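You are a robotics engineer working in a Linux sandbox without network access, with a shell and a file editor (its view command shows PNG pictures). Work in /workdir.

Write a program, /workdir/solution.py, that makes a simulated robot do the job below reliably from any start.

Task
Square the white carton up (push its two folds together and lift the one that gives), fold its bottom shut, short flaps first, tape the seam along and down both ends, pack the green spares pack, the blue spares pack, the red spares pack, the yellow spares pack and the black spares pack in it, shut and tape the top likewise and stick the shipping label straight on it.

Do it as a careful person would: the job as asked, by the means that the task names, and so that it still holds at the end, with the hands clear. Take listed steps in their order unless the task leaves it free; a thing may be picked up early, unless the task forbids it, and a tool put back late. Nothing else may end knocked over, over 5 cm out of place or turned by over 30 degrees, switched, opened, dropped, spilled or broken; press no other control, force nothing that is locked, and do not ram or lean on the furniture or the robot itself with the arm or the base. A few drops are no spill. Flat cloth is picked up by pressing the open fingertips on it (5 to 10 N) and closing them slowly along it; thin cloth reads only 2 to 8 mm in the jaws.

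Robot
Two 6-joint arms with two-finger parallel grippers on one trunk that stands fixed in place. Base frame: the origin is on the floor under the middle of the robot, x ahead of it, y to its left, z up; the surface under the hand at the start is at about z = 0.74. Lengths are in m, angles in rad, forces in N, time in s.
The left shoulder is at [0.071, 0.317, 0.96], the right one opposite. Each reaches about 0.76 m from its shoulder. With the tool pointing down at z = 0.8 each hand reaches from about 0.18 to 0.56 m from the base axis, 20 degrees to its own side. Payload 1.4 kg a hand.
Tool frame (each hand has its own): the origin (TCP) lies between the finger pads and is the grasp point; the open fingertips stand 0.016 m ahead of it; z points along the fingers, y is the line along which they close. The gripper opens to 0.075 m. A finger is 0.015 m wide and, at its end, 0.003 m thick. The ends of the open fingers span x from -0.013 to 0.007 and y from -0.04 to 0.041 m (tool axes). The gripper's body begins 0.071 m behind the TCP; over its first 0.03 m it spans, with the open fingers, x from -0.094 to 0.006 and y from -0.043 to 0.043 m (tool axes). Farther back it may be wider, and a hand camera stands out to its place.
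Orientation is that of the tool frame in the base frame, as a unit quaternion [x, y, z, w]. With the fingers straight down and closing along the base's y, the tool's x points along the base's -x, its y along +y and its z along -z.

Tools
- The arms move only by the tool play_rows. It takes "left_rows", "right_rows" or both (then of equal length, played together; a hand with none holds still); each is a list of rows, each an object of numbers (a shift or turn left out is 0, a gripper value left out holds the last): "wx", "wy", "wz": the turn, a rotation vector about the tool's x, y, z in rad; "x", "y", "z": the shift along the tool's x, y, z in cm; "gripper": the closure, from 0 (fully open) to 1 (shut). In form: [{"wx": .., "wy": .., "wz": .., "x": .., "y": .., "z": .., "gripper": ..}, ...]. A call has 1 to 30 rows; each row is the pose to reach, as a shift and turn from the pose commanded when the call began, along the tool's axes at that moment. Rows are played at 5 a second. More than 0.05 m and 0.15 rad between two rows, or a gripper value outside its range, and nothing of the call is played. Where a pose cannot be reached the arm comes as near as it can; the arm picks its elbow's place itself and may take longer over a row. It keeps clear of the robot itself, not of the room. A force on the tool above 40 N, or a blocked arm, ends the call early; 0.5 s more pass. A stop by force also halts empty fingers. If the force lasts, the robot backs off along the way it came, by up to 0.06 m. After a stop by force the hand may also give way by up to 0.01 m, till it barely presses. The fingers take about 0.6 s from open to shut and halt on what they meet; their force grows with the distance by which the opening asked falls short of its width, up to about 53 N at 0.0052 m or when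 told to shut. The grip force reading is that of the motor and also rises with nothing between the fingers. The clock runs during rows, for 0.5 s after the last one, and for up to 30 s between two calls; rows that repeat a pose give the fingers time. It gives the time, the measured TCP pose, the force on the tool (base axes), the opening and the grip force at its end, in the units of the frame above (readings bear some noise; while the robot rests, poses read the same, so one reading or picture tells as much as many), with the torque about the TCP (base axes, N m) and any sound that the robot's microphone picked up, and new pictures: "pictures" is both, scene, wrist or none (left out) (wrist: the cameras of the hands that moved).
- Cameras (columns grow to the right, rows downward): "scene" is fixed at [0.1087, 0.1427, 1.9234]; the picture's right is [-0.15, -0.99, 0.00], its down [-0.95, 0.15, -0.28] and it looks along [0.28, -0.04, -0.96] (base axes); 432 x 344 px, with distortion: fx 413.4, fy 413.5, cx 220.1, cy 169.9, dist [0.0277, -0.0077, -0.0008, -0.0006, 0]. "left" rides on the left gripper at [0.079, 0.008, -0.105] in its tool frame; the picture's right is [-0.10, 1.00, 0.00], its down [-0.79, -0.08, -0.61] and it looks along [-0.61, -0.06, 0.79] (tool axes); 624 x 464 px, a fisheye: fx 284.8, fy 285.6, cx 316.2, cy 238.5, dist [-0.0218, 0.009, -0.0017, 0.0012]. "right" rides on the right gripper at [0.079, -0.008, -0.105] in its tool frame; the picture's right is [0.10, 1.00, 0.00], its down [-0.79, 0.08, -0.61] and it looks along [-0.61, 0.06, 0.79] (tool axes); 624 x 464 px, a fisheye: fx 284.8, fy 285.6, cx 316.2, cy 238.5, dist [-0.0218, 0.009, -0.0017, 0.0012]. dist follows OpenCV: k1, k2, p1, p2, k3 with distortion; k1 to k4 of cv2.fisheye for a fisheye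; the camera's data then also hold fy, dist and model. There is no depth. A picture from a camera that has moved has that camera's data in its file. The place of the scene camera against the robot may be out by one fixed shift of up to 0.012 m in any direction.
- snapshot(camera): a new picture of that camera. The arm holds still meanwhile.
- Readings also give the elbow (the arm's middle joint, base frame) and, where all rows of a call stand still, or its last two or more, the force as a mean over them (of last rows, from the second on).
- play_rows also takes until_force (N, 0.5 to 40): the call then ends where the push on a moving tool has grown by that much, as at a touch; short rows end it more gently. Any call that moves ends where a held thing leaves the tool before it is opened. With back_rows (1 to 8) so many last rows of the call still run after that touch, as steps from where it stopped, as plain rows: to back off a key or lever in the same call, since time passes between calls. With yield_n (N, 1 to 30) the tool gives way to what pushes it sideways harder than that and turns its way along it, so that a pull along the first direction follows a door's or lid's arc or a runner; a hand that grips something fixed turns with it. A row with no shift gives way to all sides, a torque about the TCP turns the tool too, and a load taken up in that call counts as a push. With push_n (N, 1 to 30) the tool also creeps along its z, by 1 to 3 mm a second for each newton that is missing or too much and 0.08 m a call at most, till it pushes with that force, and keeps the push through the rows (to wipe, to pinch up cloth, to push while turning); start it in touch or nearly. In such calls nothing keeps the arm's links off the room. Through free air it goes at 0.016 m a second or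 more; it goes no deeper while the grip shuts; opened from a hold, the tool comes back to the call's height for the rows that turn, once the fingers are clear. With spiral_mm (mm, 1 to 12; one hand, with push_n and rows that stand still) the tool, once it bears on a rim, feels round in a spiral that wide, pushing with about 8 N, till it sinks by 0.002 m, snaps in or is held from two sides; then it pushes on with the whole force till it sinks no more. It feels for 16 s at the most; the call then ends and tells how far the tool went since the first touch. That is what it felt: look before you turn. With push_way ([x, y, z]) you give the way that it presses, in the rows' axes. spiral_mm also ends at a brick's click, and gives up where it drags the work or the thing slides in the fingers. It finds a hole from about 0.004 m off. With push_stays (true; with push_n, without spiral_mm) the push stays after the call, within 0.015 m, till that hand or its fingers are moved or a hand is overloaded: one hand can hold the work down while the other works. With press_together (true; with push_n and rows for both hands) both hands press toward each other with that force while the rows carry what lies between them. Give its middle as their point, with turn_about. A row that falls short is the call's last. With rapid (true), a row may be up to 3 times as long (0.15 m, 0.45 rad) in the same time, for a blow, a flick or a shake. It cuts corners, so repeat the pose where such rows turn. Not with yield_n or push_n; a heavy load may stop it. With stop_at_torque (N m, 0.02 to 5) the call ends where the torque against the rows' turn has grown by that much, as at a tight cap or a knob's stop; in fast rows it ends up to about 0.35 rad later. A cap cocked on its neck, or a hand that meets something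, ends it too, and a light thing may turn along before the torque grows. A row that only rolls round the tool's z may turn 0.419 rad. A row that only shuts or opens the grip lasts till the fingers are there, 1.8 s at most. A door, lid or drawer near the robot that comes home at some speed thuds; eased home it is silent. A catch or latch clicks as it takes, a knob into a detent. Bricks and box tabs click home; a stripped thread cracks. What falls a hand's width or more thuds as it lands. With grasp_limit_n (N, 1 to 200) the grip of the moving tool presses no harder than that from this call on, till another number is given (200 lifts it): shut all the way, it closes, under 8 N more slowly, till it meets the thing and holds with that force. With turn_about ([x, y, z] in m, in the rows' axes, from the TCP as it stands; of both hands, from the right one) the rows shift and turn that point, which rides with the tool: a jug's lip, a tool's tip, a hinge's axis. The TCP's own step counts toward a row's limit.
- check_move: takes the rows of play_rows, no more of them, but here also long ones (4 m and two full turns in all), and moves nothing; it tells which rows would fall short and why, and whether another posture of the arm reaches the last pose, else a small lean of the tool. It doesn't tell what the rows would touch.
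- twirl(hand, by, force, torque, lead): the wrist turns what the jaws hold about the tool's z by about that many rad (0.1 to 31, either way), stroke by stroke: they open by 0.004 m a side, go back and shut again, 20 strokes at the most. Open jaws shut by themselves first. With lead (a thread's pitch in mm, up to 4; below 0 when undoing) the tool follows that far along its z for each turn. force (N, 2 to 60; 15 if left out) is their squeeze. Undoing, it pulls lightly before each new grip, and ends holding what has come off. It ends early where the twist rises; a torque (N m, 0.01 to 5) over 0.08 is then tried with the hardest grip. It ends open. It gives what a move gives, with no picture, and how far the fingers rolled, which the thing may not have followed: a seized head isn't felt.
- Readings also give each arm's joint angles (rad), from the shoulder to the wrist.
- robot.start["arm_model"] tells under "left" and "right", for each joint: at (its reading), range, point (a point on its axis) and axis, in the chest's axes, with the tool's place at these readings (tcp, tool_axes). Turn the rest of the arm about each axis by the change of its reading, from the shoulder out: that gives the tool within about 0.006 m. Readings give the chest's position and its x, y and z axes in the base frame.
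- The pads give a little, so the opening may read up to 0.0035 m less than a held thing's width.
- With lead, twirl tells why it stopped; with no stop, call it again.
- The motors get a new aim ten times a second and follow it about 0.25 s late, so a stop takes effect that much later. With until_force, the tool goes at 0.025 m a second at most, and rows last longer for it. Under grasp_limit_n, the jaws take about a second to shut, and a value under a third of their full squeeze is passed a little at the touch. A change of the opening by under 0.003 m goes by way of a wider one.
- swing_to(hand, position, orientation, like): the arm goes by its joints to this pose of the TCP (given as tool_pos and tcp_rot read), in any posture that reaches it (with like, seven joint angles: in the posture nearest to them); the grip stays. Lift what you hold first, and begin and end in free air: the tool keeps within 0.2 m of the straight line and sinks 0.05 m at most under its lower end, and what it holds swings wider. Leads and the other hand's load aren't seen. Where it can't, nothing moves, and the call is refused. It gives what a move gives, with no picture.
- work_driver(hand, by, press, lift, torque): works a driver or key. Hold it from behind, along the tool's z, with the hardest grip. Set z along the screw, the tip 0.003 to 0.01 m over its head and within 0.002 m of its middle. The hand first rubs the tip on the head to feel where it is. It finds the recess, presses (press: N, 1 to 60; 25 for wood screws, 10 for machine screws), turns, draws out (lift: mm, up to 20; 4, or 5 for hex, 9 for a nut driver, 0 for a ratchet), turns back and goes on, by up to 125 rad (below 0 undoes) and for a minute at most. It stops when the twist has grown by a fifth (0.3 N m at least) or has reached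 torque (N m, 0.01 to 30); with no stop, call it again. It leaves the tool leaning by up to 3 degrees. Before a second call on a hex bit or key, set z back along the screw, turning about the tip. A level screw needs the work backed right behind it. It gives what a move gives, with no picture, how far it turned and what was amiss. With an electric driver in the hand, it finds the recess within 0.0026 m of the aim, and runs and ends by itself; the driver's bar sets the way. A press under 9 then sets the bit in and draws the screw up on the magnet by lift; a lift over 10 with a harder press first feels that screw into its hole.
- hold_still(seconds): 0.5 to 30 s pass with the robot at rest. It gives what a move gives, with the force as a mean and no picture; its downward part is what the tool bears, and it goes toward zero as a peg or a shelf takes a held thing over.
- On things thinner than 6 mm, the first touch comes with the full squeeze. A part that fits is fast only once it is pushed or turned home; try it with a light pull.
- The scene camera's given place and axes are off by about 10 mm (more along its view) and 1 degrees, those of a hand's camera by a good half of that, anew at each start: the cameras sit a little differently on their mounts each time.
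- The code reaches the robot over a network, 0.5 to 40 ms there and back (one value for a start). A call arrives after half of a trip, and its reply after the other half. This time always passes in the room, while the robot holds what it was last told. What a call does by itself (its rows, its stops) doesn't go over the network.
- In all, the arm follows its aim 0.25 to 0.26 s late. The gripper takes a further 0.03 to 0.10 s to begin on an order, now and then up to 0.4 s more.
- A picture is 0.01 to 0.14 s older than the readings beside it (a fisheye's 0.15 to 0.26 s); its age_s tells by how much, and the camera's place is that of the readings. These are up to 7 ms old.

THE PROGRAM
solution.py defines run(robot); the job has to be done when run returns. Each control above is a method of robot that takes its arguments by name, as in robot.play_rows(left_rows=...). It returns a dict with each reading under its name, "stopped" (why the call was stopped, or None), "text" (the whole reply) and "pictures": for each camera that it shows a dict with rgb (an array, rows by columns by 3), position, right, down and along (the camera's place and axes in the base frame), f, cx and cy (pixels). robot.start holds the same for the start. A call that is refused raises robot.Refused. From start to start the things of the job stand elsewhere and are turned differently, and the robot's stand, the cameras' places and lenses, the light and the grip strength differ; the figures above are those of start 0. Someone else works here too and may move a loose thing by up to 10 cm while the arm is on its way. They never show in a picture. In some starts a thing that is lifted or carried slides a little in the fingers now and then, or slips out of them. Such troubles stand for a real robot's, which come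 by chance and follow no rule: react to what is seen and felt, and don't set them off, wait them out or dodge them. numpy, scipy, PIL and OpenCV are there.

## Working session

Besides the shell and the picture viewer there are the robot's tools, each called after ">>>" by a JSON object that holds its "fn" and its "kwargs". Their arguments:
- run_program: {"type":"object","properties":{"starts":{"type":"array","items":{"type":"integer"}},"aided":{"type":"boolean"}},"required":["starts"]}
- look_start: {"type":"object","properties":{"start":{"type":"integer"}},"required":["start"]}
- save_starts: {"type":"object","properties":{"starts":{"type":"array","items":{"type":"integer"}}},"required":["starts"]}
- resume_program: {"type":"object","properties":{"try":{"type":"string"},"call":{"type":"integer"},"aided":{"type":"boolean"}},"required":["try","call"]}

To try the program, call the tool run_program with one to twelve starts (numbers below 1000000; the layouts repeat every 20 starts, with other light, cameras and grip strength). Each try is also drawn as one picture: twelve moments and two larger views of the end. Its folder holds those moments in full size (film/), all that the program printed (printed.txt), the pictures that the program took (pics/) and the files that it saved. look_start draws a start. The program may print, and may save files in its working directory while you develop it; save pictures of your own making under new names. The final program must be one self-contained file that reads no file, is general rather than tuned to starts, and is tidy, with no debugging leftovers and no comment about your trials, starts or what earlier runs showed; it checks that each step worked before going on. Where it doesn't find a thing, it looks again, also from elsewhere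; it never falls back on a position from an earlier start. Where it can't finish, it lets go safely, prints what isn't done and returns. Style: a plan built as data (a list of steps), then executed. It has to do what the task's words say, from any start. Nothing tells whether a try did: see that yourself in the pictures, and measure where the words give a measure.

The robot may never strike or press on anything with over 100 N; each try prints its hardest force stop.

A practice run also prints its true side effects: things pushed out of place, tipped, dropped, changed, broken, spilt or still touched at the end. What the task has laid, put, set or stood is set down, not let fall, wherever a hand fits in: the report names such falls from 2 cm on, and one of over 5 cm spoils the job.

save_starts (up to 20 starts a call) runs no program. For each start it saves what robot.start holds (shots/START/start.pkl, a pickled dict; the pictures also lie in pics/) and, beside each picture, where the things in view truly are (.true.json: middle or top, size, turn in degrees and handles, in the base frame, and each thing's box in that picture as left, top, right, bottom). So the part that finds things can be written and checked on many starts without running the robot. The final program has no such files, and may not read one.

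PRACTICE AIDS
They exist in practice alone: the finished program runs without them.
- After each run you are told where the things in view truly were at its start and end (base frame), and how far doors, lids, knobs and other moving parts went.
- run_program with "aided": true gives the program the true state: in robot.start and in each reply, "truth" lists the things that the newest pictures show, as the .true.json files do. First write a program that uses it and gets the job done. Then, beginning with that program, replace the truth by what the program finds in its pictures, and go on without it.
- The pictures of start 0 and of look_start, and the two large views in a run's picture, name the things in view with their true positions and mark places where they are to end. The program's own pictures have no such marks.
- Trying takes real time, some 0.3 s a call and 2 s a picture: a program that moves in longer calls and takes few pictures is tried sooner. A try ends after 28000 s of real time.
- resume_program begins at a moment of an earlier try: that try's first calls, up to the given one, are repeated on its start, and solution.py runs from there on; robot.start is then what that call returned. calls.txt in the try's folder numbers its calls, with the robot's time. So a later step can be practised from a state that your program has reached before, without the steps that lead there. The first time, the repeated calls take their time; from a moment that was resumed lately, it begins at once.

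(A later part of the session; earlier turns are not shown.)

```bash
cd /workdir/src; cat i_layout.py j_job.py k_table.py
```

```text
from h_poses import *


class Knack:
    """A piece of hand work on the carton: keys(arm, carton, *style) gives its telling goals in one of its styles.

    raised names the flaps that stand up meanwhile; beside(carton) gives the goals of the tape gun meanwhile.
    """

    def __init__(self, hand, what, keys, styles=((),), width=0.0, raised=(), burden=NOTHING, beside=lambda carton: []):
        self.hand, self.what, self.keys, self.styles, self.raised, self.beside = hand, what, keys, list(styles), raised, beside
        self.shape = dict(width=width, burden=burden)


def clamp_knacks(*pitches):
    return [Knack(hand, "clamp the carton", lambda arm, carton: [clamping(arm, carton.middle, pitch, out) for pitch in pitches for out in (0, 0.04)],
                  width=0.06) for hand in SIDE]


def pinch_knack(flap, styles, raised):
    keys = lambda arm, carton, *style: [pinching(arm, carton.top, flap, style, *key) for key in ((81, 0), (81, 0.05), (40, 0), (0, 0), (0, 0.07))]
    return Knack("left", f"pinch the {flap} flap", keys, styles, 0.01, raised)


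def stow_knack(colour):
    return Knack("left", f"stow the {colour} pack", lambda arm, carton, grasp: stowing(carton, colour, grasp)[::-1], zip(pack_grasps(colour)),
                 PACKS[colour][1] + 0.008, tuple(FLAP_WAYS))


DAB_STYLES = sorted(product((0, 15, 30), (0, 20, -20), (0, -90, 90)), key=lambda style: np.abs(style) @ [1, 1, 0.3])
LABEL_STYLES = sorted(product((25, 35, 45), range(-75, 76, 15), (1, -1)), key=lambda style: 3 * style[0] + abs(style[1]))
SLEWS = [(0,), (10,), (-10,), (20,), (-20,), (30,)]
BACK = Knack("left", "back the carton", lambda arm, carton, slew: [backing(carton.frame, *key, slew) for key in ((0, 0.01, 0.05), (0, 0.01, 0), (65, 0, 0))], SLEWS)
PRY = Knack("right", "pry the carton", lambda arm, carton, slew: [prying(carton.frame, *key, slew) for key in ((2, 0.015, 0.05), (2, 0.015, 0), (65, 0, 0))],
            SLEWS, 0.02)
SQUARE = [Knack("left", "back the carton", lambda arm, carton: [backing(carton.frame, 95, out, out) for out in (0, 0.04)]),
          Knack("right", "bend the carton", lambda arm, carton: [bending(carton.frame, 65, 0.06, 0.04), bending(carton.frame, 129)], width=0.02)]
FOLD = [Knack(hand, "fold a short flap", lambda arm, carton: [folding(arm, carton.top, *key) for key in ((0, 0.035), (60,), (124,))],
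              raised=("far", "near")) for hand in SIDE]
SINK = Knack("right", "hold the short flaps", lambda arm, carton, pitch: [sinking(carton.top, pitch, up) for up in (0, 0.07)],
             zip((165, 172, 158)), JAWS, ("near",))
PINCH = {"far": pinch_knack("far", product((0.102,), (45, 55, 35, 65), (1,)), ("near",)),
         "near": pinch_knack("near", product((0.11,), (80, 90, 70, 100), (-1, 1)), ())}
CREASE = Knack("right", "crease the flaps", lambda arm, carton: [creasing(arm, carton.top, flap, 85, off) for flap in PINCH for off in (0, 0.065)])
STRADDLE = Knack("left", "hold the seam", lambda arm, carton: [straddling(arm, carton.top, up) for up in (0, 0.06)], width=JAWS)
TAPE = Knack("right", "run the tape gun", lambda arm, carton: taping(carton.top, TAPE_START + TAPE_UP[2::5] + TAPE_ON + TAPE_EASE + TAPE_CUT),
             width=0.022, burden=GUN_IN_HAND)
ANCHOR = Knack("left", "hold the carton down", lambda arm, carton, spot, style: [dabbing(arm, carton.top(spot), style, up) for up in (0, 0.03)],
               product([(x, y, SKIN) for x in (0, -0.05, 0.05) for y in (0.05, 0.02, -0.01)], DAB_STYLES),
               beside=lambda carton: taping(carton.top, TAPE_ON[-1:] + TAPE_DOWN[2::3]))
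SEAL = [TAPE, PINCH["near"], PINCH["far"], STRADDLE, CREASE, SINK, *FOLD, ANCHOR]
STOW = {colour: stow_knack(colour) for colour in PACKS}

# Where the carton is worked on: its stance there, the work, and the places (x, y, yaw) to choose from.
STATIONS = {
    "square": ("tube", SQUARE + clamp_knacks(TURN_PITCH), ((0.42, 0.4, 0.44, 0.38), (0.04, 0, 0.08), (0,))),
    "turn": ("on flaps", clamp_knacks(TURN_PITCH + 90, SLIDE_PITCH), ((0.42, 0.4, 0.44), (0, 0.04), (0,))),
    "bottom": ("on flaps", clamp_knacks(SLIDE_PITCH, TURN_PITCH) + SEAL, ((0.45, 0.43, 0.47, 0.41), (-0.06, -0.08, -0.04, -0.1, -0.02), (4, 0, 10))),
    "pack": ("upright", clamp_knacks(TURN_PITCH + 90, SLIDE_PITCH) + list(STOW.values()), ((0.42, 0.4, 0.44), (0.04, 0, 0.08), (0,))),
    "top": ("upright", clamp_knacks(SLIDE_PITCH) + SEAL, ((0.47, 0.45, 0.49, 0.43), (-0.08, -0.06, -0.1, -0.04, -0.01), (4, 0, 10, -6))),
}


class Layout:
    """Chooses where and in what style the work is done, and keeps the room for it free."""

    def __init__(self, planner):
        self.planner, self.rig, self.things = planner, planner.rig, planner.things
        self.stations, self.reserved = {}, NOTHING

    def fixtures(self):
        return {name: self.things[name] for name in ("table", "sheet", "feeder")}

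    def try_knack(self, knack, carton, things, beat=-1.0):
        """The room that a knack has at a carton, its best style, and balls that outline the arm at it."""
        arm, shut = getattr(self.rig, knack.hand), Carton(carton.frame, carton.stance, shut=90)
        shut.flaps.update(dict.fromkeys(knack.raised, 0))
        shut.hollow = len(knack.raised) == 4
        partner = np.vstack([NOTHING] + [self.planner.posed(self.rig.right, goal, **TAPE.shape) for goal in knack.beside(carton)])
        keys = lambda *style: knack.keys(arm, carton, *style)
        room, style = self.planner.best(arm, knack.styles, keys, beat, touch=["carton"], things={**things, "carton": shut}, partner=partner, **knack.shape)
        return room, style, [] if style is None else [self.planner.posed(arm, goal, **knack.shape) for goal in keys(*style)]

    def style(self, knack):
        style = self.try_knack(knack, self.things["carton"], self.things, TIGHT)[1]
        if style is None:
            raise Trouble(f"the {knack.hand} hand has no room to {knack.what}")
        return style

    def choose_station(self, name):
        stance, knacks, choices = STATIONS[name]
        fixed, least = self.fixtures(), 0.1 ** 2
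        for x, y, yaw in product(*choices):
            carton = Carton(standing(x, y, rad(yaw)), stance)
            balls = [carton.frame.balls(carton.balls())]
            lack = min(box_gaps(balls[0], [box for thing in fixed.values() for box in thing.boxes()]).min() - ROOMY, 0) ** 2
            for knack in knacks:
                if lack < least:
                    room, _, outlines = self.try_knack(knack, carton, fixed, ROOMY - np.sqrt(least - lack) - 0.001)
                    lack, balls = lack + (ROOMY - room) ** 2, balls + outlines * (knack is not TAPE)
            if lack < least:
                least, self.stations[name], needed = lack - 1e-5, carton, balls
        if name not in self.stations:
            raise Trouble("the table has no room for the work")
        self.reserved = np.vstack([self.reserved] + needed)

    def choose_stations(self):
        flat = self.things["carton"]
        self.stations, before = {}, flat.frame
        self.reserved = np.vstack([balls for knack in (BACK, PRY) for balls in self.try_knack(knack, flat, self.fixtures())[2]])
        for name in STATIONS:
            self.choose_station(name)
            carton = self.stations[name]
            self.reserved = np.vstack([self.reserved] + [before.toward(carton.frame, share).balls(carton.balls()) for share in (0, 0.33, 0.67)])
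            before = carton.frame
        self.reserved = self.reserved[self.reserved[:, 2] - self.reserved[:, 3] < TABLE + 0.1]

    def spare(self, thing):
        """How far a thing is from the room that the work needs."""
        return box_gaps(self.reserved, thing.boxes()).min()

    def free_places(self, name, xs, ys, yaws, apart, spare):
        """Places on the table where a thing is clear of the others and of the work, the nearest first."""
        thing, table = self.things[name], self.things["table"].frame
        others, balls = [box for other in self.things if other != name for box in self.things[other].boxes()], thing.balls()
        for x, y, yaw in sorted(product(xs, ys, yaws), key=lambda place: np.hypot(*(thing.frame.p[:2] - place[:2]))):
            frame = standing(x, y, rad(yaw))
            on_table = np.abs(table.local(frame(np.vstack(thing.solids[-3:])))[:, :2] - TABLE_SIZE / 2) < TABLE_SIZE / 2 - 0.02
            if on_table.all() and box_gaps(frame.balls(balls), others).min() > apart and self.spare(thing.moved(frame)) > spare:
                yield frame
from g_eyes import *
from i_layout import *

HOVER, LIFT = 0.075, 0.035


class Job:
    """What the steps work with: the arms, the eyes, what is known of the table, and picking and placing."""

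    def __init__(self, robot):
        self.rig, self.things = Rig(robot), {}
        self.left, self.right = self.arms = self.rig.arms
        self.planner = Planner(self.rig, self.things)
        self.eyes, self.layout = Eyes(self.planner), Layout(self.planner)
        self.held, self.homes = {}, {}
        self.seam_held = False

    @property
    def carton(self):
        return self.things["carton"]

    def move(self, goals, **pace):
        self.rig.move(goals, **pace)

    def go(self, goals, **scene):
        self.planner.go(goals, **scene)

    def rest(self, *arms):
        goals = {arm: at_rest(arm) for arm in arms if not np.allclose(arm.goal.p, at_rest(arm).p)}
        if goals:
            self.go(goals)

    def reached(self, within, *arms):
        return all(np.linalg.norm(arm.where(arm.goal.point) - arm.goal.spot) < within for arm in arms)

    def check_reached(self, what, within, *arms):
        if not self.reached(within, *arms):
            raise Trouble(what)

    def check_grip(self, arm, name, width):
        if abs(arm.width + 0.001 - width) > 0.005:
            raise Trouble(f"the {name} is not in the {arm.hand} hand")

    def usable(self, arm, name, frame, grasps, room=0.008, **more):
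        """The grasps in which the hand can take or leave a thing at a place, with any more things about."""
        thing = self.things[name]
        others = {other: self.things[other] for other in self.things if other != name}
        gap = self.planner.gauge(arm, [name], {**others, **more}, (), width=min(thing.width + 0.024, JAWS))
        return (grasp for grasp in grasps if self.planner.rate(arm, [holding(frame, grasp, up) for up in (0, HOVER)], gap, room) > room)

    def take(self, arm, name, grasp):
        thing = self.things[name]
        self.go({arm: holding(thing.frame, grasp, HOVER, closure_for(thing.width + 0.024))})
        self.eyes.confirm(arm, name)
        self.move({arm: [holding(thing.frame, grasp, up) for up in (LIFT, 0)]}, speed=0.08)
        self.rig.grip(1, arm)
        self.check_grip(arm, name, thing.width)
        self.homes.setdefault(name, thing.frame)
        self.held[arm] = name, self.things.pop(name), grasp
        balls = thing.balls()
        arm.load, arm.burden = (thing.weight, grasp.local(thing.centre)), np.c_[grasp.local(balls[:, :3]), balls[:, 3]]
        self.move({arm: holding(thing.frame, grasp, LIFT)}, speed=0.08)
        self.check_grip(arm, name, thing.width)

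    def part_with(self, arm, frame):
        name, thing, _ = self.held.pop(arm)
        self.things[name], thing.frame = thing, frame
        arm.load, arm.burden = None, NOTHING

    def put(self, arm, frame=None):
        """Set down what the hand holds, at a place or where it was taken."""
        _, thing, grasp = self.held[arm]
        frame = frame or thing.frame
        self.go({arm: holding(frame, grasp, LIFT)}, speed=0.16)
        self.move({arm: holding(frame, grasp)}, speed=0.05)
        self.part_with(arm, frame)
        self.rig.grip(closure_for(thing.width + 0.024), arm)
        self.move({arm: holding(frame, grasp, HOVER)}, speed=0.1)

    def carry(self, arm, name, places, grasps):
        """Carry a thing to the first of these places that can be reached with it; tells whether there is one."""
        grasps = list(self.usable(arm, name, self.things[name].frame, grasps))
        for frame in places if grasps else ():
            for grasp in self.usable(arm, name, frame, grasps):
                self.rest(self.rig.other(arm))
                self.take(arm, name, grasp)
                self.put(arm, frame)
                return True
        return False

    def let_go(self):
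        """Back off whatever the hands touch, set down what they hold and go to rest."""
        self.seam_held = False
        for arm in self.arms:
            if arm in self.held and abs(arm.width - self.held[arm][1].width) > 0.006:
                grasp, (p, R) = self.held[arm][2], arm.pose()
                fallen = Frame(p, R @ grasp.R.T).then(-grasp.p)
                self.part_with(arm, standing(*fallen.p[:2], fallen.yaw))
            if arm not in self.held and self.planner.gauge(arm)(arm.q) < 0.01:
                self.move({arm: Goal(*arm.pose(), grip=closure_for(arm.width + 0.008))}, rest=2)
                ways = [UP * 0.04 * up - arm.goal.R[:, 2] * 0.04 * back + Y * 0.04 * arm.side * out for up, back, out in product((1, 0), repeat=3)]
                way, = self.planner.best(arm, zip(ways), lambda way: [arm.goal.but(way)])[1]
                self.move({arm: arm.goal.but(way)}, speed=0.05)
        for arm in list(self.held):
            self.rest(self.rig.other(arm))
            self.put(arm)
        self.rest(*self.arms)
from j_job import *

# What is looked for at first: by which hand, and between which corners.
SOUGHT = {"sheet": ("left", (0.48, -0.3), (0.9, 0.45)), "feeder": ("right", (0.22, -0.68), (0.82, -0.05)),
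          "gun": ("right", (0.12, -0.58), (0.6, 0)), **dict.fromkeys(PACKS, ("left", (0.12, -0.1), (0.85, 0.78))),
          "table": ("right", (0.08, -0.78), (0.38, -0.35))}


def calibrate(job):
    """Find the flat carton, and from many views of it how the arms and their cameras are off."""
    job.things["unseen"] = UNSEEN
    job.rest(*job.arms)
    for y, swing in ((0.05, 20), (0.15, 0), (-0.05, 40)):
        views = job.eyes.look(job.arms, np.array([0.42, y, TABLE]), 0.42, 55, swing)
        match, frame = max((search([view], FLAT_PATTERN, (0.17, -0.25), (0.62, 0.35), rad(range(-42, 43, 6))) for view in views), key=lambda found: found[0])
        if match > 0.6:
            break
    else:
        raise Trouble("the flat carton is not to be seen")
    carton = Carton(frame.then(-Y * FLAT_MIDDLE))
    for arm in job.arms:
        job.rest(job.rig.other(arm))
        for goal in job.planner.varied_views(arm, frame(Y * 0.04 * arm.side), 7):
            job.go({arm: goal})
            views.append(job.eyes.view(arm))
    if job.eyes.calibrate(views, [carton], WIDE)[0] < 60 * len(views):
        raise Trouble("the views of the flat carton do not agree")
    job.things["carton"], job.first_views = carton, views


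def survey(job):
    """Find everything else on the table, and refine the calibration on all of it."""
    makers = {"table": make_table, "sheet": make_sheet, "feeder": make_feeder, "gun": make_gun}
    views, found = list(job.first_views), {}
    for arm, (x, y) in product(job.arms[::-1], ((0.55, 0.3), (0.4, 0.45))):
        job.rest(job.rig.other(arm))
        views += job.eyes.look([arm], np.array([x, y * arm.side, TABLE]), 0.38, 65)
    for name, (hand, low, high) in SOUGHT.items():
        found[name] = make_pack(name) if name in PACKS else makers[name]()
        if name == "table":
            high = high[0], min(high[1], found["feeder"].frame.p[1] - 0.06, found["gun"].frame.p[1] - 0.12)
        targets = list(product((0.7, 0.3), repeat=2))
        while not job.eyes.spot(found[name], views, low, high):
            if not targets:
                raise Trouble(f"the {name} is not to be seen")
            arm = getattr(job, hand)
            job.rest(job.rig.other(arm))
            views += job.eyes.look([arm], np.r_[low + np.subtract(high, low) * targets.pop(), TABLE], 0.38, 60)
    job.things.update(found)
    del job.things["unseen"]
    job.rest(job.left)
    views += job.eyes.find(job.right, "feeder")
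    job.eyes.calibrate(views, [thing for thing in job.things.values() if thing.outlines], CLOSE)
    job.layout.choose_stations()


def park_gun(job):
    """Lay the tape gun aside, turned so that it can be taken up for taping."""
    arm = job.right
    for spare in (0.035, 0.02, 0.01):
        places = job.layout.free_places("gun", np.arange(0.18, 0.62, 0.02), np.arange(-0.6, -0.1, 0.02), range(-150, 151, 10), spare, spare)
        if job.carry(arm, "gun", (frame for frame in places if any(job.usable(arm, "gun", frame, [TAPING_GRASP], 0.015))), CARRY_GRASPS):
            return
    raise Trouble("there is no place to lay the tape gun aside")


def stowing_grasps(job, colour, carton):
    """The grasps in which a pack goes to its berth, the roomiest first."""
    arm, knack, walls = job.left, STOW[colour], Carton(carton.frame, "upright")
    walls.hollow = True
    gap = job.planner.gauge(arm, ["carton"], {**job.layout.fixtures(), "carton": walls}, (), **knack.shape)
    rated = [(job.planner.rate(arm, knack.keys(arm, carton, grasp), gap, 0.005), grasp) for grasp, in knack.styles]
    return [grasp for room, grasp in sorted(rated, key=lambda pair: -min(pair[0], 0.012)) if room > 0.005]


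def draw_near(job, colour):
    """Slide a pack that cannot be grasped where it lies toward the robot, under the fingertips."""
    arm, pack = job.left, job.things[colour]
    job.eyes.find(arm, colour)
    others, balls = [box for name, thing in job.things.items() if name != colour for box in thing.boxes()], pack.balls()
    frame, homeward = pack.frame, unit((arm_base(arm.hand) - pack.frame.p) * [1, 1, 0])
    spot = frame(UP * PACKS[colour][2]) + homeward * (pack.width / 2 - 0.014)

    def worth(shift):
        gap = min(box_gaps(Frame(frame.p + shift * share, frame.R).balls(balls), others).min() for share in np.linspace(0.2, 1, 5))
        graspable = any(job.usable(arm, colour, Frame(frame.p + shift, frame.R), pack_grasps(colour, FAR_TILTS), 0.02))
        return min(gap, 0.015), graspable, shift @ homeward - np.linalg.norm(shift) * (1.5 if graspable else 0)

    shift = max((rz(rad(bearing)) @ homeward * length for bearing in range(-60, 61, 15) for length in (0.04, 0.07, 0.1, 0.14)), key=worth)
    style = job.planner.choose(arm, f"reach the {colour} pack", product(range(15, 41, 5), (0,), (0, 100, -100)),
                               lambda *style: [dabbing(arm, spot + shift * k, style, up) for k in (0, 1) for up in (0, 0.03)], touch=[colour], width=0.015)
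    start, end = (dabbing(arm, spot + shift * k, style, 0, 6) for k in (0, 1))
    pull = start.push + 3 * unit(shift)
    job.go({arm: dabbing(arm, spot, style, 0.03, grip=1 if style[2] else 0.8)})
    job.move({arm: [dabbing(arm, spot, style), start, start.but(push=pull), end.but(push=pull), end,
                    dabbing(arm, spot + shift, style), dabbing(arm, spot + shift, style, 0.03)]}, speed=0.05)
    pack.frame = Frame(frame.p + shift, frame.R)
    job.eyes.find(arm, colour)


def pack_places(job, colour, grasps, spare, carton):
    """Free places from which a pack can be taken in one of these grasps while the carton stands open."""
    places = job.layout.free_places(colour, np.arange(0.18, 0.66, 0.025), np.arange(0.1, 0.76, 0.025), range(0, 180, 30), 0.03, spare)
    return (frame for frame in places if any(job.usable(job.left, colour, frame, grasps, 0.018, open_carton=carton)))


def make_room(job):
    """Bring each pack to where it is out of the way and within reach."""
    arm, carton = job.left, job.layout.stations["pack"]
    for _ in range(4):
        amiss = [colour for colour in PACKS if job.layout.spare(job.things[colour]) < 0.012
                 or not any(job.usable(arm, colour, job.things[colour].frame, pack_grasps(colour, FAR_TILTS), 0.012, open_carton=carton))]
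        if not amiss:
            return
        for colour in sorted(amiss, key=lambda colour: np.linalg.norm(job.things[colour].frame.p - arm_base(arm.hand))):
            grasps = pack_grasps(colour, FAR_TILTS)
            if not any(job.usable(arm, colour, job.things[colour].frame, grasps)):
                draw_near(job, colour)
            places = chain(*(pack_places(job, colour, wanted, 0.022, carton) for wanted in (stowing_grasps(job, colour, carton)[:4], grasps[:8])))
            job.carry(arm, colour, places, grasps)
    raise Trouble("the packs cannot be got out of the way")


def stow(job, colour):
    """Set a pack down in the open carton."""
    arm, pack = job.left, job.things[colour]
    job.rest(job.right)
    grasps = stowing_grasps(job, colour, job.carton)
    if not any(job.usable(arm, colour, pack.frame, grasps + pack_grasps(colour, FAR_TILTS))):
        draw_near(job, colour)
    if not any(job.usable(arm, colour, pack.frame, grasps)):
        job.carry(arm, colour, pack_places(job, colour, grasps[:4], -1, job.carton), pack_grasps(colour, FAR_TILTS))
    grasp = next(job.usable(arm, colour, pack.frame, grasps), None)
    if grasp is None:
        raise Trouble(f"the {colour} pack cannot be taken up for packing")
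    job.take(arm, colour, grasp)
    job.eyes.find_carton([job.right])
    job.rest(job.right)
    above, *down = stowing(job.carton, colour, grasp)
    job.go({arm: above}, speed=0.16)
    job.move({arm: down}, speed=0.07)
    job.check_grip(arm, colour, pack.width)
    job.check_reached(f"the {colour} pack does not go down to its berth", 0.012, arm)
    job.part_with(arm, pack.frame)
    del job.things[colour]
    job.move({arm: arm.goal.but(grip=closure_for(pack.width + 0.008))}, rest=3)
    job.move({arm: above}, speed=0.1)


def return_gun(job):
    if not job.carry(job.right, "gun", [job.homes["gun"]], CARRY_GRASPS):
        raise Trouble("the tape gun's place cannot be reached")
    job.eyes.confirm(job.right, "gun")
```

```bash
cd /workdir/src; cat l_carton.py n_run.py dev.py dev2.py; cat ../w/ed.py ../w/dry2.py ../w/rp.py
```

```text
from k_table import *


def find_tube(job):
    """Find the carton at whatever slant its end walls have."""
    frame = job.carton.frame
    job.eyes.find_carton(others=[Carton(frame)] + [Carton(frame, "tube", slant) for slant in (20, 35, 50, 62, 72, 79, 85, 90, 95, 101)])


def square_up(job):
    """Push the folds together till the right one gives, lift it, and bend it past square so that it stays."""
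    left, right = job.arms
    frame, first, slews = job.carton.frame, job.carton.slant, job.layout.style(BACK) + job.layout.style(PRY)
    job.go({left: backing(frame, first, 0.008, 0.05, slews[0], grip=1), right: prying(frame, first, 0.015, 0.05, slews[1], grip=0.72)})
    job.eyes.confirm_carton(left, right)
    job.move({left: backing(frame, first, 0.006, 0, slews[0]), right: prying(frame, first, 0.015, 0, slews[1])}, speed=0.05)
    frame = frame.then(Y * 0.006)

    def squeeze(slant, force):
        push, up = unit([0, 0.12, 0.004] - lifted_fold(slant)) * force, 0.004 * (slant > 60)
        job.move({left: backing(frame, slant, 0, up, slews[0], push=[0, -push[1], 0 if up else -5]),
                  right: prying(frame, slant, 0, 0, slews[1], push=push)}, speed=0.04)

    for slant, force in ((2, 2), (3, 10), (8, 14), (15, 14), (25, 11), (40, 8), (60, 6)):
        if slant >= first:
            squeeze(slant, force)
    if not job.reached(0.022, right):
        for slant in (25, 2):
            squeeze(slant, 6)
        raise Trouble("the fold does not give")
    squeeze(max(first, 65), 4)
    frame, slews = job.layout.stations["square"].frame, (0, 0)
    job.things["carton"] = Carton(frame, "tube", 100)
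    for slant in (80, 95):
        squeeze(slant, 4)
    job.move({right: [bending(frame, 95, 0.012, 0.008), bending(frame, 95), bending(frame, 100, push=[0, 2, -8])]}, speed=0.04)
    job.move({left: backing(frame, 95, 0.04, 0.04)})
    job.rest(left)
    job.move({right: [bending(frame, slant, push=[0, 2, -8]) for slant in (115, 129)]}, speed=0.06)
    job.rig.wait(CREASE_TIME + 4)
    job.move({right: [bending(frame, slant, 0.015, 0.02) for slant in (130, 115, 105, 95, 85, 75, 65)] + [bending(frame, 65, 0.06, 0.04)]}, speed=0.04)
    find_tube(job)
    if abs(job.carton.slant - 90) > 6:
        raise Trouble("the carton does not stay square")


def clamp(job, pitch):
    middle = job.carton.middle
    job.go({arm: clamping(arm, middle, pitch, 0.04, grip=0.2) for arm in job.arms})
    job.eyes.confirm_carton(*job.arms)
    job.move({arm: [clamping(arm, middle, pitch), clamping(arm, middle, pitch, 0, 7)] for arm in job.arms}, speed=0.04)


def unclamp(job, carton, pitch):
    job.things["carton"] = carton
    job.move({arm: [clamping(arm, carton.middle, pitch, 0, 7), clamping(arm, carton.middle, pitch, 0.04)] for arm in job.arms}, speed=0.04)
    job.eyes.find_carton()


def tip_over(job, stance, station):
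    """Lift the carton between both hands and give it a quarter turn forward."""
    start, end = job.carton, Carton(job.layout.stations[station].frame, stance)
    corners = start.middle.local(start.frame(start.solids[0]))
    clamp(job, TURN_PITCH)
    way = []
    for share in np.linspace(0, 1, 7):
        height = 0.015 - (corners @ ry(share * np.pi / 2)[2]).min()
        way.append((start.frame.toward(end.frame, share).then(UP * height), TURN_PITCH + 90 * share))
    job.move({arm: [clamping(arm, middle, pitch, 0, 7) for middle, pitch in way] for arm in job.arms}, speed=0.1, spin=0.45)
    unclamp(job, end, TURN_PITCH + 90)


def shift(job, station, lift=0.0):
    """Slide or lift the carton to another place between both hands."""
    start, end = job.carton, copy(job.carton)
    end.frame = job.layout.stations[station].frame
    clamp(job, SLIDE_PITCH)
    job.move({arm: [clamping(arm, carton.middle.then(UP * lift), SLIDE_PITCH, 0, 7) for carton in (start, end)] for arm in job.arms}, speed=0.07)
    unclamp(job, end, SLIDE_PITCH)


def fold_short_flaps(job, bend):
    """Bend both short flaps in past level, so that they spring back to about level."""
    top = job.carton.top
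    job.go({arm: folding(arm, top, 0, 0.035, grip=1) for arm in job.arms})
    job.move({arm: [folding(arm, top, 0, 0.015)] + [folding(arm, top, angle, 0, 2) for angle in (*range(15, 121, 15), bend)] for arm in job.arms}, speed=0.04)
    job.check_reached("the short flaps do not give", 0.015, *job.arms)
    job.rig.wait(CREASE_TIME)
    job.move({arm: [folding(arm, top, angle) for angle in range(115, 39, -15)] + [folding(arm, top, 35, 0.035)] for arm in job.arms}, speed=0.04)
    job.carton.flaps.update(left=SPRING * bend, right=SPRING * bend)
    job.eyes.find_carton()


def fold_long_flaps(job):
    """Fold and crease the long flaps, and leave the left hand holding them shut."""
    left, right = job.arms
    carton, top = job.carton, job.carton.top
    pitch, = job.layout.style(SINK)
    for flap, knack in PINCH.items():
        style, rests_at = job.layout.style(knack), carton.flaps[flap]
        pinch = lambda *where, **more: pinching(left, top, flap, style, *where, **more)
        if flap == "far":
            job.go({right: sinking(top, pitch, 0.07, grip=0), left: pinch(rests_at, 0.07, grip=0.3)})
            job.move({right: [sinking(top, pitch), sinking(top, pitch, 0, 4)]}, speed=0.08)
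        else:
            job.go({left: pinch(rests_at, 0.07, grip=0.3)})
        job.move({left: pinch(rests_at)}, speed=0.08)
        job.rig.grip(1, left)
        if left.width < 0.001:
            raise Trouble(f"the {flap} flap is not in the left hand")
        job.move({left: [pinch(angle) for angle in np.linspace(rests_at, 58, 4)[1:]]}, speed=0.05)
        if flap == "far":
            job.move({right: sinking(top, pitch, 0.07)}, speed=0.08)
            job.move({right: creasing(right, top, flap, 80, 0.05, grip=1), left: pinch(58, push=-2 * UP)}, by_joints=True, speed=0.1)
        else:
            job.move({right: creasing(right, top, "far", 90, 0.065)}, speed=0.08)
        job.move({right: creasing(right, top, flap, 80, 0.045), left: pinch(81, push=-2 * UP)}, speed=0.08)
        job.move({right: [creasing(right, top, flap, 80, 0.005), creasing(right, top, flap, 80, 0, 6)]}, speed=0.06)
        job.move({left: pinch(80, 0, 0.003, grip=0.85)}, rest=2)
        job.move({left: pinch(80, 0.05, 0.003)}, speed=0.08)
        job.move({right: creasing(right, top, flap, 90, 0, 12)}, speed=0.05)
        carton.flaps[flap] = SPRING * 90
        job.check_reached(f"the {flap} flap does not lie flat", 0.012, right)
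    job.go({left: straddling(left, top, 0.065, grip=0)})
    job.move({left: [straddling(left, top, up, force) for up, force in ((0.035, 0), (0.02, 7), (0, 12))]}, speed=0.04)
    job.move({left: straddling(left, top, 0, 22), right: creasing(right, top, "near", 90, 0.04)}, speed=0.05)
    job.check_reached("the long flaps do not stay shut", 0.008, left)
    carton.flaps = dict.fromkeys(FLAP_WAYS, 90)
    job.seam_held = True


def tape_seam(job):
    """Run the tape gun up the right end, along the seam and down the left end, while the left hand holds the carton."""
    left, right = job.arms
    job.eyes.find_carton([right])
    top = job.carton.top
    spot, style = job.layout.style(ANCHOR)
    job.take(right, "gun", TAPING_GRASP)
    job.go({right: taping(top, TAPE_START)[0]}, speed=0.16, rest=2)
    job.move({right: taping(top, TAPE_STICK)}, speed=0.04, rest=3)
    job.move({right: taping(top, TAPE_UP)}, speed=0.03)
    job.move({left: [straddling(left, top, 0.03), straddling(left, top, 0.04, out=0.14)]}, speed=0.08)
    job.seam_held = False
    swept = np.vstack([job.planner.posed(right, goal) for goal in taping(top, [(0.08, 0.014, lean, 0, 0) for lean in range(30, -61, -15)])])
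    waiting = lambda x, y, z: [dabbing(left, np.array([x, y, z]), style, grip=1)]
    job.go({left: waiting(*job.planner.choose(left, "wait", product((0.4, 0.33, 0.26), (0.35, 0.45, 0.55), (1.0, 0.94)), waiting, partner=swept))[0]})
    job.move({right: taping(top, TAPE_ON)}, speed=0.05)
    job.go({left: dabbing(left, top(spot), style, 0.03)})
    job.move({left: [dabbing(left, top(spot), style), dabbing(left, top(spot), style, 0, 18)]}, speed=0.04)
    job.move({right: taping(top, TAPE_DOWN + TAPE_EASE)}, speed=0.02)
    job.move({left: dabbing(left, top(spot), style, 0.03)}, speed=0.04)
    swept = np.vstack([job.planner.posed(right, goal) for goal in taping(top, TAPE_EASE + TAPE_CUT)])
    job.go({left: waiting(*job.planner.choose(left, "wait", product((0.4, 0.33, 0.26), (0.35, 0.45, 0.55), (1.0, 0.94)), waiting, partner=swept))[0]})
    job.move({right: taping(top, TAPE_CUT)}, speed=0.05)
    job.put(right)
    job.eyes.find_carton()
from l_carton import *

PLAN = [
    ("find the carton", calibrate),
    ("find the other things", survey),
    ("lay the tape gun ready", park_gun),
    ("move the packs out of the way", make_room),
    ("square the carton up", square_up),
    ("turn the carton bottom up", tip_over, "on flaps", "turn"),
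    ("move the carton to where its bottom is shut", shift, "bottom", 0.008),
    ("fold the short bottom flaps", fold_short_flaps, 132),
    ("fold the long bottom flaps", fold_long_flaps),
    ("tape the bottom", tape_seam),
    ("lay the carton on its side", tip_over, "on side", "pack"),
    ("stand the carton on its bottom", tip_over, "upright", "pack"),
    *[(f"pack the {colour} spares pack", stow, colour) for colour in PACKS],
    ("move the carton to where its top is shut", shift, "top"),
    ("fold the short top flaps", fold_short_flaps, 124),
    ("fold the long top flaps", fold_long_flaps),
    ("tape the top", tape_seam),
]
from b_rig import *
import sys,time,pickle,glob,os,traceback,copy
np.set_printoptions(precision=3,suppress=True,linewidth=200)
class Spy:
    """wraps robot: logs and keeps truth"""
    def __init__(s,robot):
        s.r=robot; s.start=robot.start; s.Refused=robot.Refused; s.T={}; s.n=0; s.log=[]; s.upd(robot.start); s.t0=time.time()
    def upd(s,r):
        for t in r.get('truth',[]):
            n=t['name'].replace('white carton ','')
            if n=='spares pack': n={0.09:'green',0.085:'blue',0.075:'red',0.062:'yellow',0.06:'black'}.get(max(t['size']),n)
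            t['n']=s.n; s.T[n]=t
    def __getattr__(s,name):
        if name.startswith('__'): raise AttributeError(name)
        def f(**kw):
            r=getattr(s.r,name)(**kw); s.n+=1; s.upd(r)
            s.log.append((s.n,name,kw,{k:v for k,v in r.items() if k not in('pictures',)}))
            for k in r:
                if 'short' in k: s.__dict__.get('say',print)(f'  #{s.n}',k,r[k])
            return r
        return f
    def ang(s,only=''):
        o=''
        for n,t in sorted(s.T.items()):
            if 'now' in t and t['n']==s.n and (only in n or 'wall' in n): o+=' '+''.join(w[0] for w in n.split())+f"={t['now']:.0f}"
        return o
    def show(s,*names):
        for n in names:
            t=s.T.get(n)
            if t: print('   ',n,{k:v for k,v in t.items() if k in('centre','top','yaw','tilt','pivot','axis','now')},'' if t['n']==s.n else 'STALE')
def st(g,tag='',arms=None):
    for a in arms or g.arms:
        G=a.goal; print(f'#{g.robot.n} t={g.last["clock"]} {tag} {a.hand[0]}',a.where(G.point),'err',((a.where(G.point)-G.spot)*1000).round(1),np.degrees(rotvec(a.pose()[1]@G.R.T)).round(1),'F',g.last[a.hand+'_contact_force'],'w',a.width,'m %.2f'%a.margin(G))
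def tip(spot,R,**k): return Goal(spot,R,TIP,**k)
def session(fn):
    """decorator: builds spy and rig, restores the arms on resume, saves logs"""
    def run(robot):
        S=Spy(robot); marks=[]
        key=lambda r:np.r_[r['clock']*.002,r['left_tool_pos'],r['right_tool_pos'],r['left_gripper_width'],r['right_gripper_width']]
        if robot.start.get('clock',0)>0:
            best=(9,None)
            for f in sorted(glob.glob('/workdir/runs/*/arms.pkl'))[-60:]:
                for k,*a in pickle.load(open(f,'rb')):
                    d=np.abs(k-key(robot.start)).max()
                    if d<=best[0]: best=(d,a)
            if best[0]>.003: print('NO AIM',best[0])
            g=Rig.__new__(Rig); g.robot=S; g.arms,S.n,T=best[1]; S.T={**T,**S.T}; g.left,g.right=g.arms; g.note(robot.start)
        else:
            g=Rig(S); g.last=robot.start
            for k,e in pickle.load(open('/workdir/w/errors.pkl','rb')):
                if np.abs(k-robot.start['pictures']['scene']['position']).max()<1e-4:
                    for a in g.arms: a.errors=e[a.hand]; a.goal=Goal(*a.pose())
        def w(*a,_f=g.play,**k):
            try: _f(*a,**k)
            finally: marks.append((key(g.last),copy.deepcopy(g.arms),S.n,dict(S.T)))
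        g.play=w; g.snap=lambda *c:[S.snapshot(camera=x) for x in c]
        try: fn(S,g)
        except Exception: print([f'{f.name}:{f.lineno}' for f in traceback.extract_tb(sys.exc_info()[2])],repr(sys.exc_info()[1])[:200])
        finally:
            pickle.dump(marks,open('arms.pkl','wb')); pickle.dump(S.log,open('log.pkl','wb')); print('real',round(time.time()-S.t0))
    return run
"""development runner: runs steps of PLAN with logging, checkpoints for resume"""
from n_run import *
from dev import Spy,sys,time,pickle,glob,os,traceback
import copy as cp, g_eyes, b_rig, io
def key(r): return np.r_[r['clock']*.0002,r['left_tool_pos'],r['right_tool_pos'],r['left_gripper_width'],r['right_gripper_width']]
def freeze(job):
    r,l,v=job.rig.robot,job.rig.last,job.__dict__.pop('first_views',None); job.rig.robot=job.rig.last=None
    b=pickle.dumps(job); job.rig.robot,job.rig.last,job.first_views=r,l,v; return b
def diff(f,p,yaw,per=360): return '(%+.0f %+.0f %+.1f)'%(*(1000*(f.p[:2]-np.array(p)[:2])),wrap(np.degrees(f.yaw)-yaw,per))
LOG=io.StringIO()
def log(*a): print(*a,file=LOG)
def where(): return next((f'{f.name}:{f.lineno}' for f in traceback.extract_stack()[::-1] if os.path.basename(f.filename)[:2] in('k_','l_','m_','j_') and f.name not in('move','go')),'')
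def instrument(S):
    if hasattr(Rig,'_play'): return
    Rig._play,Eyes._misfit,search0,fit0=Rig.play,Eyes.misfit,g_eyes.search,g_eyes.fit
    def play(g,paths,**k):
        try: g._play(paths,**k)
        finally:
            r=g.last; log(f'#{g.robot.n} t={r["clock"]:.0f} {where()}',*[f'{a.hand[0].upper()} e{((a.where(a.goal.point)-a.goal.spot)*1000).round().astype(int)} F{np.round(r[a.hand+"_contact_force"]).astype(int)} w{a.width*1000:.1f} m{a.margin(a.goal):.2f}' for a in paths],r.get('heard',''),r['stopped'] or '')
    def misfit(e,v,c): m=e._misfit(v,c); log(f'   #{e.rig.robot.n} misfit {m:.3f}',c.stance,c.slant,c.frame.p[:2],'%.1f'%np.degrees(c.frame.yaw)); return m
    def search(*a): r=search0(*a); log('   search %.2f'%r[0],a[1][0][0]); return r
    def fit(v,t,re,*a): r=fit0(v,t,re,*a); LOG.write(f'   fit {r} {len(v)}'+'\n'*(re is CLOSE or len(v)>5)); return r
    Rig.play,Eyes.misfit,g_eyes.search,g_eyes.fit=play,misfit,search,fit
def state(S,job):
    T=S.T; o=''
    for n,t in job.things.items():
        if n in PACKS and n in T: o+=n[:3]+diff(t.frame,T[n]['centre'],T[n]['yaw'],180)
        if n=='gun' and 'handles' in T.get('red tape gun',{}): o+=' gun'+diff(t.frame,T['red tape gun']['handles'][0],T['red tape gun']['yaw'])
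        if n=='feeder' and 'shipping label' in T: o+=' lab'+diff(t.frame,T['shipping label']['centre'],T['shipping label']['yaw']+90)
        if n=='carton' and t.stance in('on flaps','upright') and 'inside' in T: o+=' box'+diff(t.frame,T['inside']['top'],T['inside']['yaw']+90,180)
    return o+' '+' '.join(''.join(w[0] for w in n.split())+f"={t['now']:.0f}" for n,t in sorted(T.items()) if 'now' in t and t['n']>=S.n-3)
def runner(until=99,extra=None,attempts=1,skip=()):
    def run(robot):
        S=Spy(robot); S.say=log; instrument(S); marks=[]; first=0
        if robot.start.get('clock',0)>0:
            best=(9,None)
            for f in sorted(glob.glob('/workdir/runs/*/job.pkl'))[-40:]:
                for k,*a in pickle.load(open(f,'rb')):
                    d=np.abs(k-key(robot.start)).max()
                    if d<=best[0]: best=(d,a)
            if best[0]>.003: print('NO MATCH',best[0])
            first,b,S.n,T=best[1]; job=pickle.loads(b); S.T={**T,**S.T}; job.rig.robot=S; job.rig.note(robot.start)
            if 'carton' in job.things and job.carton.stance=='flat': job.carton.slant=2
            first=[s[0] for s in PLAN].index(first)+1
        else: job=Job(S); job.rig.last=robot.start
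        try:
            for i,(what,action,*args) in list(enumerate(PLAN))[first:until]:
                if i in skip: continue
                for k in range(attempts):
                    try: action(job,*args); break
                    except Trouble as e:
                        if k==attempts-1: raise
                        print('TROUBLE',S.n,what,e); log('TROUBLE',e); job.let_go()
                marks.append((key(job.rig.last),what,freeze(job),S.n,dict(S.T)))
                log(f'== {i} {what}',state(S,job)); print(f'{i}#{S.n}',end=' ')
            if extra: extra(S,job)
        except Exception: print('\n',[f'{f.name}:{f.lineno}' for f in traceback.extract_tb(sys.exc_info()[2])][1:],repr(sys.exc_info()[1])[:200])
        finally:
            pickle.dump(marks,open('job.pkl','wb')); pickle.dump(S.log,open('log.pkl','wb')); open('trace.txt','w').write(LOG.getvalue()); print('t',job.rig.last['clock'],'real',round(time.time()-S.t0))
    return run
def sub(p,*pairs):
    p='/workdir/src/'+p+'.py' if '/' not in p else p
    s=open(p).read()
    for a,b in zip(pairs[::2],pairs[1::2]):
        if '...' in a and a not in s:
            h,t=a.split('...'); assert s.count(h)==1,(p,h,s.count(h)); i=s.index(h); j=s.index(t,i+len(h))+len(t) if t else len(s); s=s[:i]+b+s[j:]
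        else:
            assert s.count(a)==1,(p,a,s.count(a)); s=s.replace(a,b)
    open(p,'w').write(s)
"""dry run of the whole plan on surveyed layouts: dry2.py [-v] layouts..."""
import sys; sys.path[:0]=['/workdir/src','/workdir/w']
import os; os.environ['OMP_NUM_THREADS']=os.environ['OPENBLAS_NUM_THREADS']='1'
from dev2 import *
class Echo:
    class Refused(Exception): pass
    def __init__(s,start): s.start=start; s.r=dict(start); s.n=0
    def play_rows(s,**kw):
        for h in SIDE:
            for w in kw.get(h+'_rows',[]):
                rows=kw[h+'_rows']
                if 'gripper' in w:
                    t=[f.f_locals['thing'].width for f,_ in traceback.walk_stack(sys._getframe()) if f.f_code.co_name=='take']
                    s.r[h+'_gripper_width']=max(opening(w['gripper']),t[0] if t else .002)
        s.r['clock']+=len(rows)/5+.5; s.n+=1; return dict(s.r,stopped=None,heard='rip, snap')
    def swing_to(s,**k): return dict(s.r,stopped=None)
    def hold_still(s,seconds): s.r["clock"]+=seconds; return dict(s.r,stopped=None)
def read(a,r):
    if not hasattr(a,'aim'): return read0(a,r)
    a.q=a.aim; a.width=r[a.hand+'_gripper_width']
read0=Arm.read; Arm.read=read
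Eyes.view=lambda e,a:None; Eyes.spot=lambda *a,**k:True; Eyes.misfit=lambda *a:0; Eyes.match_carton=lambda e,v,c,s:(99+(c.slant==90),c)
for n,v in(('tape_shows',1),('label_shows',1),('in_hand',None)): setattr(Eyes,n,lambda *a,v=v,**k:v)
play0=Rig.play
def play(g,paths,**k):
    P=J.planner
    for a,path in paths.items():
        hard=TRUNK+[b for n,t in J.things.items() if n!='carton' and not(where().split(':')[0] in('take','put','draw_near','take_label','stow') and np.linalg.norm(t.frame.p[:2]-path[-1].p[:2])<.07+.1*('draw' in where())) for b in t.boxes()]
        for i,G in list(enumerate(path))[::-2]:
            o=g.other(a); B=P.posed(a,G); C=Carton(J.carton.frame,J.carton.stance,shut=90) if 'carton' in J.things else None
            for kind,v,lim in(('m',a.margin(G),.04),('hit',box_gaps(B[2:],hard).min(),.008),('arms',ball_gaps(B,P.posed(o,paths[o][i] if o in paths else None)).min(),.006),('table',(np.delete(B[:44],FINGERS,0)@[0,0,1,-1]).min()-TABLE,.008)):
                k_=(where(),a.hand[0]*(kind!='arms'),kind)
                if v<low.get(k_,lim): low[k_]=round(float(v),3)
    play0(g,paths,**k)
Rig.play=play
def setup(i):
    global J,low
    L=pickle.load(open('/workdir/w/layouts.pkl','rb'))[i]; E=Echo(pickle.load(open(f'/workdir/shots/{i}/start.pkl','rb'))); J=Job(E); low={}
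    for n,p in L.items(): J.things[n]=t=Carton(None) if n=='carton' else make_pack(n) if n in PACKS else globals()['make_'+n](); t.frame=standing(*p)
    return J,E
def draw(J):
    im=np.full((450,750,3),255,np.uint8); px=lambda p:np.int32(np.c_[(.8-p[:,1])*500,(.95-p[:,0])*500])
    for b,c in zip(J.layout.reserved,px(J.layout.reserved)): cv2.circle(im,c.tolist(),int(b[3]*500),(230,230,230),-1)
    cv2.polylines(im,[cv2.convexHull(px(J.things['table'].frame(block([*TABLE_SIZE,0],[*TABLE_SIZE/2,0]))))],1,(0,150,0))
    col={'green':(0,160,0),'blue':(255,0,0),'red':(0,0,255),'yellow':(0,200,200),'gun':(0,100,255)}
    for n,t in J.things.items():
        for f,w in((t.frame,2),(J.first[n],1)):
            for s in (Carton(None) if n=='carton' and w==1 else t).solids: cv2.polylines(im,[cv2.convexHull(px(f(s)))],1,col.get(n,(0,0,0)),w)
    return im
def one(i):
    J,E=setup(i); o=f'{i}:'; t0=time.time(); J.first={n:t.frame for n,t in J.things.items()}; what='stations'; im=None
    try:
        J.rest(*J.arms); J.layout.choose_stations(); o+=' '.join(f'{n[0]}({c.frame.p[0]:.2f},{c.frame.p[1]:.2f},{np.degrees(c.frame.yaw):.0f})' for n,c in J.layout.stations.items())+f' {time.time()-t0:.0f}s'
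        for k,(what,action,*args) in list(enumerate(PLAN))[2:]:
            t=time.time(); c=E.r['clock']; action(J,*args)
            if '-v' in sys.argv or time.time()-t>15: o+=f' [{k} {time.time()-t:.0f}s sim {E.r["clock"]-c:.0f}]'
            if action is make_room: im=draw(J)
        o+=' DONE'
    except Exception as e: o+=f'\n   FAIL {what}: {e!r} '+str([f'{f.name}:{f.lineno}' for f in traceback.extract_tb(sys.exc_info()[2])][1:5])
    cv2.imwrite(f'/tmp/lay{i:02d}.png',draw(J) if im is None else im)
    return o+f' sim {E.r["clock"]:.0f} calls {E.n} cpu {time.time()-t0:.0f}\n   '+'; '.join(f'{" ".join(k)} {v}' for k,v in low.items())
if __name__=='__main__':
    from multiprocessing import Pool
    ids=[int(a) for a in sys.argv[1:] if a[0]!='-'] or sorted(pickle.load(open('/workdir/w/layouts.pkl','rb')))
    for r in Pool(2).imap(one,ids): print(r,flush=True)
"""offline replay of a run's views"""
import sys; sys.path[:0]=['/workdir/src','/workdir/w']
from dev2 import *
import json
class Run:
    def __init__(s,name):
        s.d=d=sorted(glob.glob(f'/workdir/runs/{name}*'))[-1]; s.log=pickle.load(open(d+'/log.pkl','rb')); s.marks=pickle.load(open(d+'/job.pkl','rb'))
        snaps=[e for e in s.log if e[1]=='snapshot']; fs=sorted(glob.glob(d+'/pics/*.png'),key=lambda f:int(os.path.basename(f).split('_')[0]))[-len(snaps):]
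        s.file={e[0]:f for e,f in zip(snaps,fs)}; s.hand={e[0]:e[2]['camera'] for e in snaps}
    def job(s,n):
        m=[m for m in s.marks if m[3]<=n] or s.marks[:1]; j=pickle.loads(m[-1][2]); j.rig.robot=s; return j
    def truth(s,n):
        class R: start={'truth':[t for e in s.log if e[0]<=n for t in e[3].get('truth',[])]}; Refused=None
        return {**s.marks[0][4],**Spy(R).T}
    def snapshot(s,camera): return {'pictures':{camera:s.pic}}
    def view(s,j,n):
        j.rig.note([e[3] for e in s.log if e[0]<=n and 'clock' in e[3] and 'left_tool_pos' in e[3]][-1]); f=s.file[n]
        s.pic=json.load(open(f[:-4]+'.json')); s.pic['rgb']=cv2.imread(f)[...,::-1]; s.pic.setdefault('f',s.pic.get('fx')); s.n=n; j.rig.settled=True
        return j.eyes.view(getattr(j,s.hand[n]))
def wire(im,v,corners,col):
    for a,b in corners[v.silhouette(corners)]: cv2.polylines(im,[np.int32(v.pixels(np.linspace(a,b,12))*8)],0,col,1,cv2.LINE_AA,3)
def bgr(v): return np.ascontiguousarray(v.rgb[...,::-1])
def out(ims,cols=2,sc=.8):
    ims=[cv2.resize(i if i.ndim==3 else cv2.cvtColor(i,8),None,fx=sc,fy=sc,interpolation=cv2.INTER_AREA) for i in ims]
    while len(ims)%cols: ims.append(ims[0]*0)
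    cv2.imwrite('/workdir/w/a.png',np.vstack([np.hstack(ims[i:i+cols]) for i in range(0,len(ims),cols)]))
def true_pack(T,c): p=make_pack(c); p.frame=standing(*T[c]['centre'][:2],rad(T[c]['yaw'])); return p
def showfit(j,V):
    ims=[]; C=j.carton
    filled=[corners_of(box,0.012) for name,thing in j.things.items() if name!='table' for box in thing.boxes()]
    tt=j.things["table"].frame(block([*(TABLE_SIZE - 0.08), 0], [*TABLE_SIZE / 2, 0]))
    for v in V:
        im=bgr(v); o=C.outlines[0]
        ins=v.cover(C.frame(C.solids[0]))&v.clear
        if C.raised(): ins&=~v.cover(np.vstack(C.raised()))
        bes=v.cover(tt)&v.cover(C.frame(resting((0.5,0.7,0.3))))&~v.cover(*filled)&v.clear
        im[(ins&(v.maps['table']>200))>0]=(0,255,0); im[(bes&(v.maps['wall']>200))>0]=(255,0,255)
        wire(im,v,C.frame(o[0]),(0,0,255)); e,r=v.edges(C.frame,o,6)
        for u in v.pixels(v.p+r@v.R.T): cv2.circle(im,np.int32(u+.5).tolist(),1,(255,255,0),-1)
        ims.append(im)
    return ims
```

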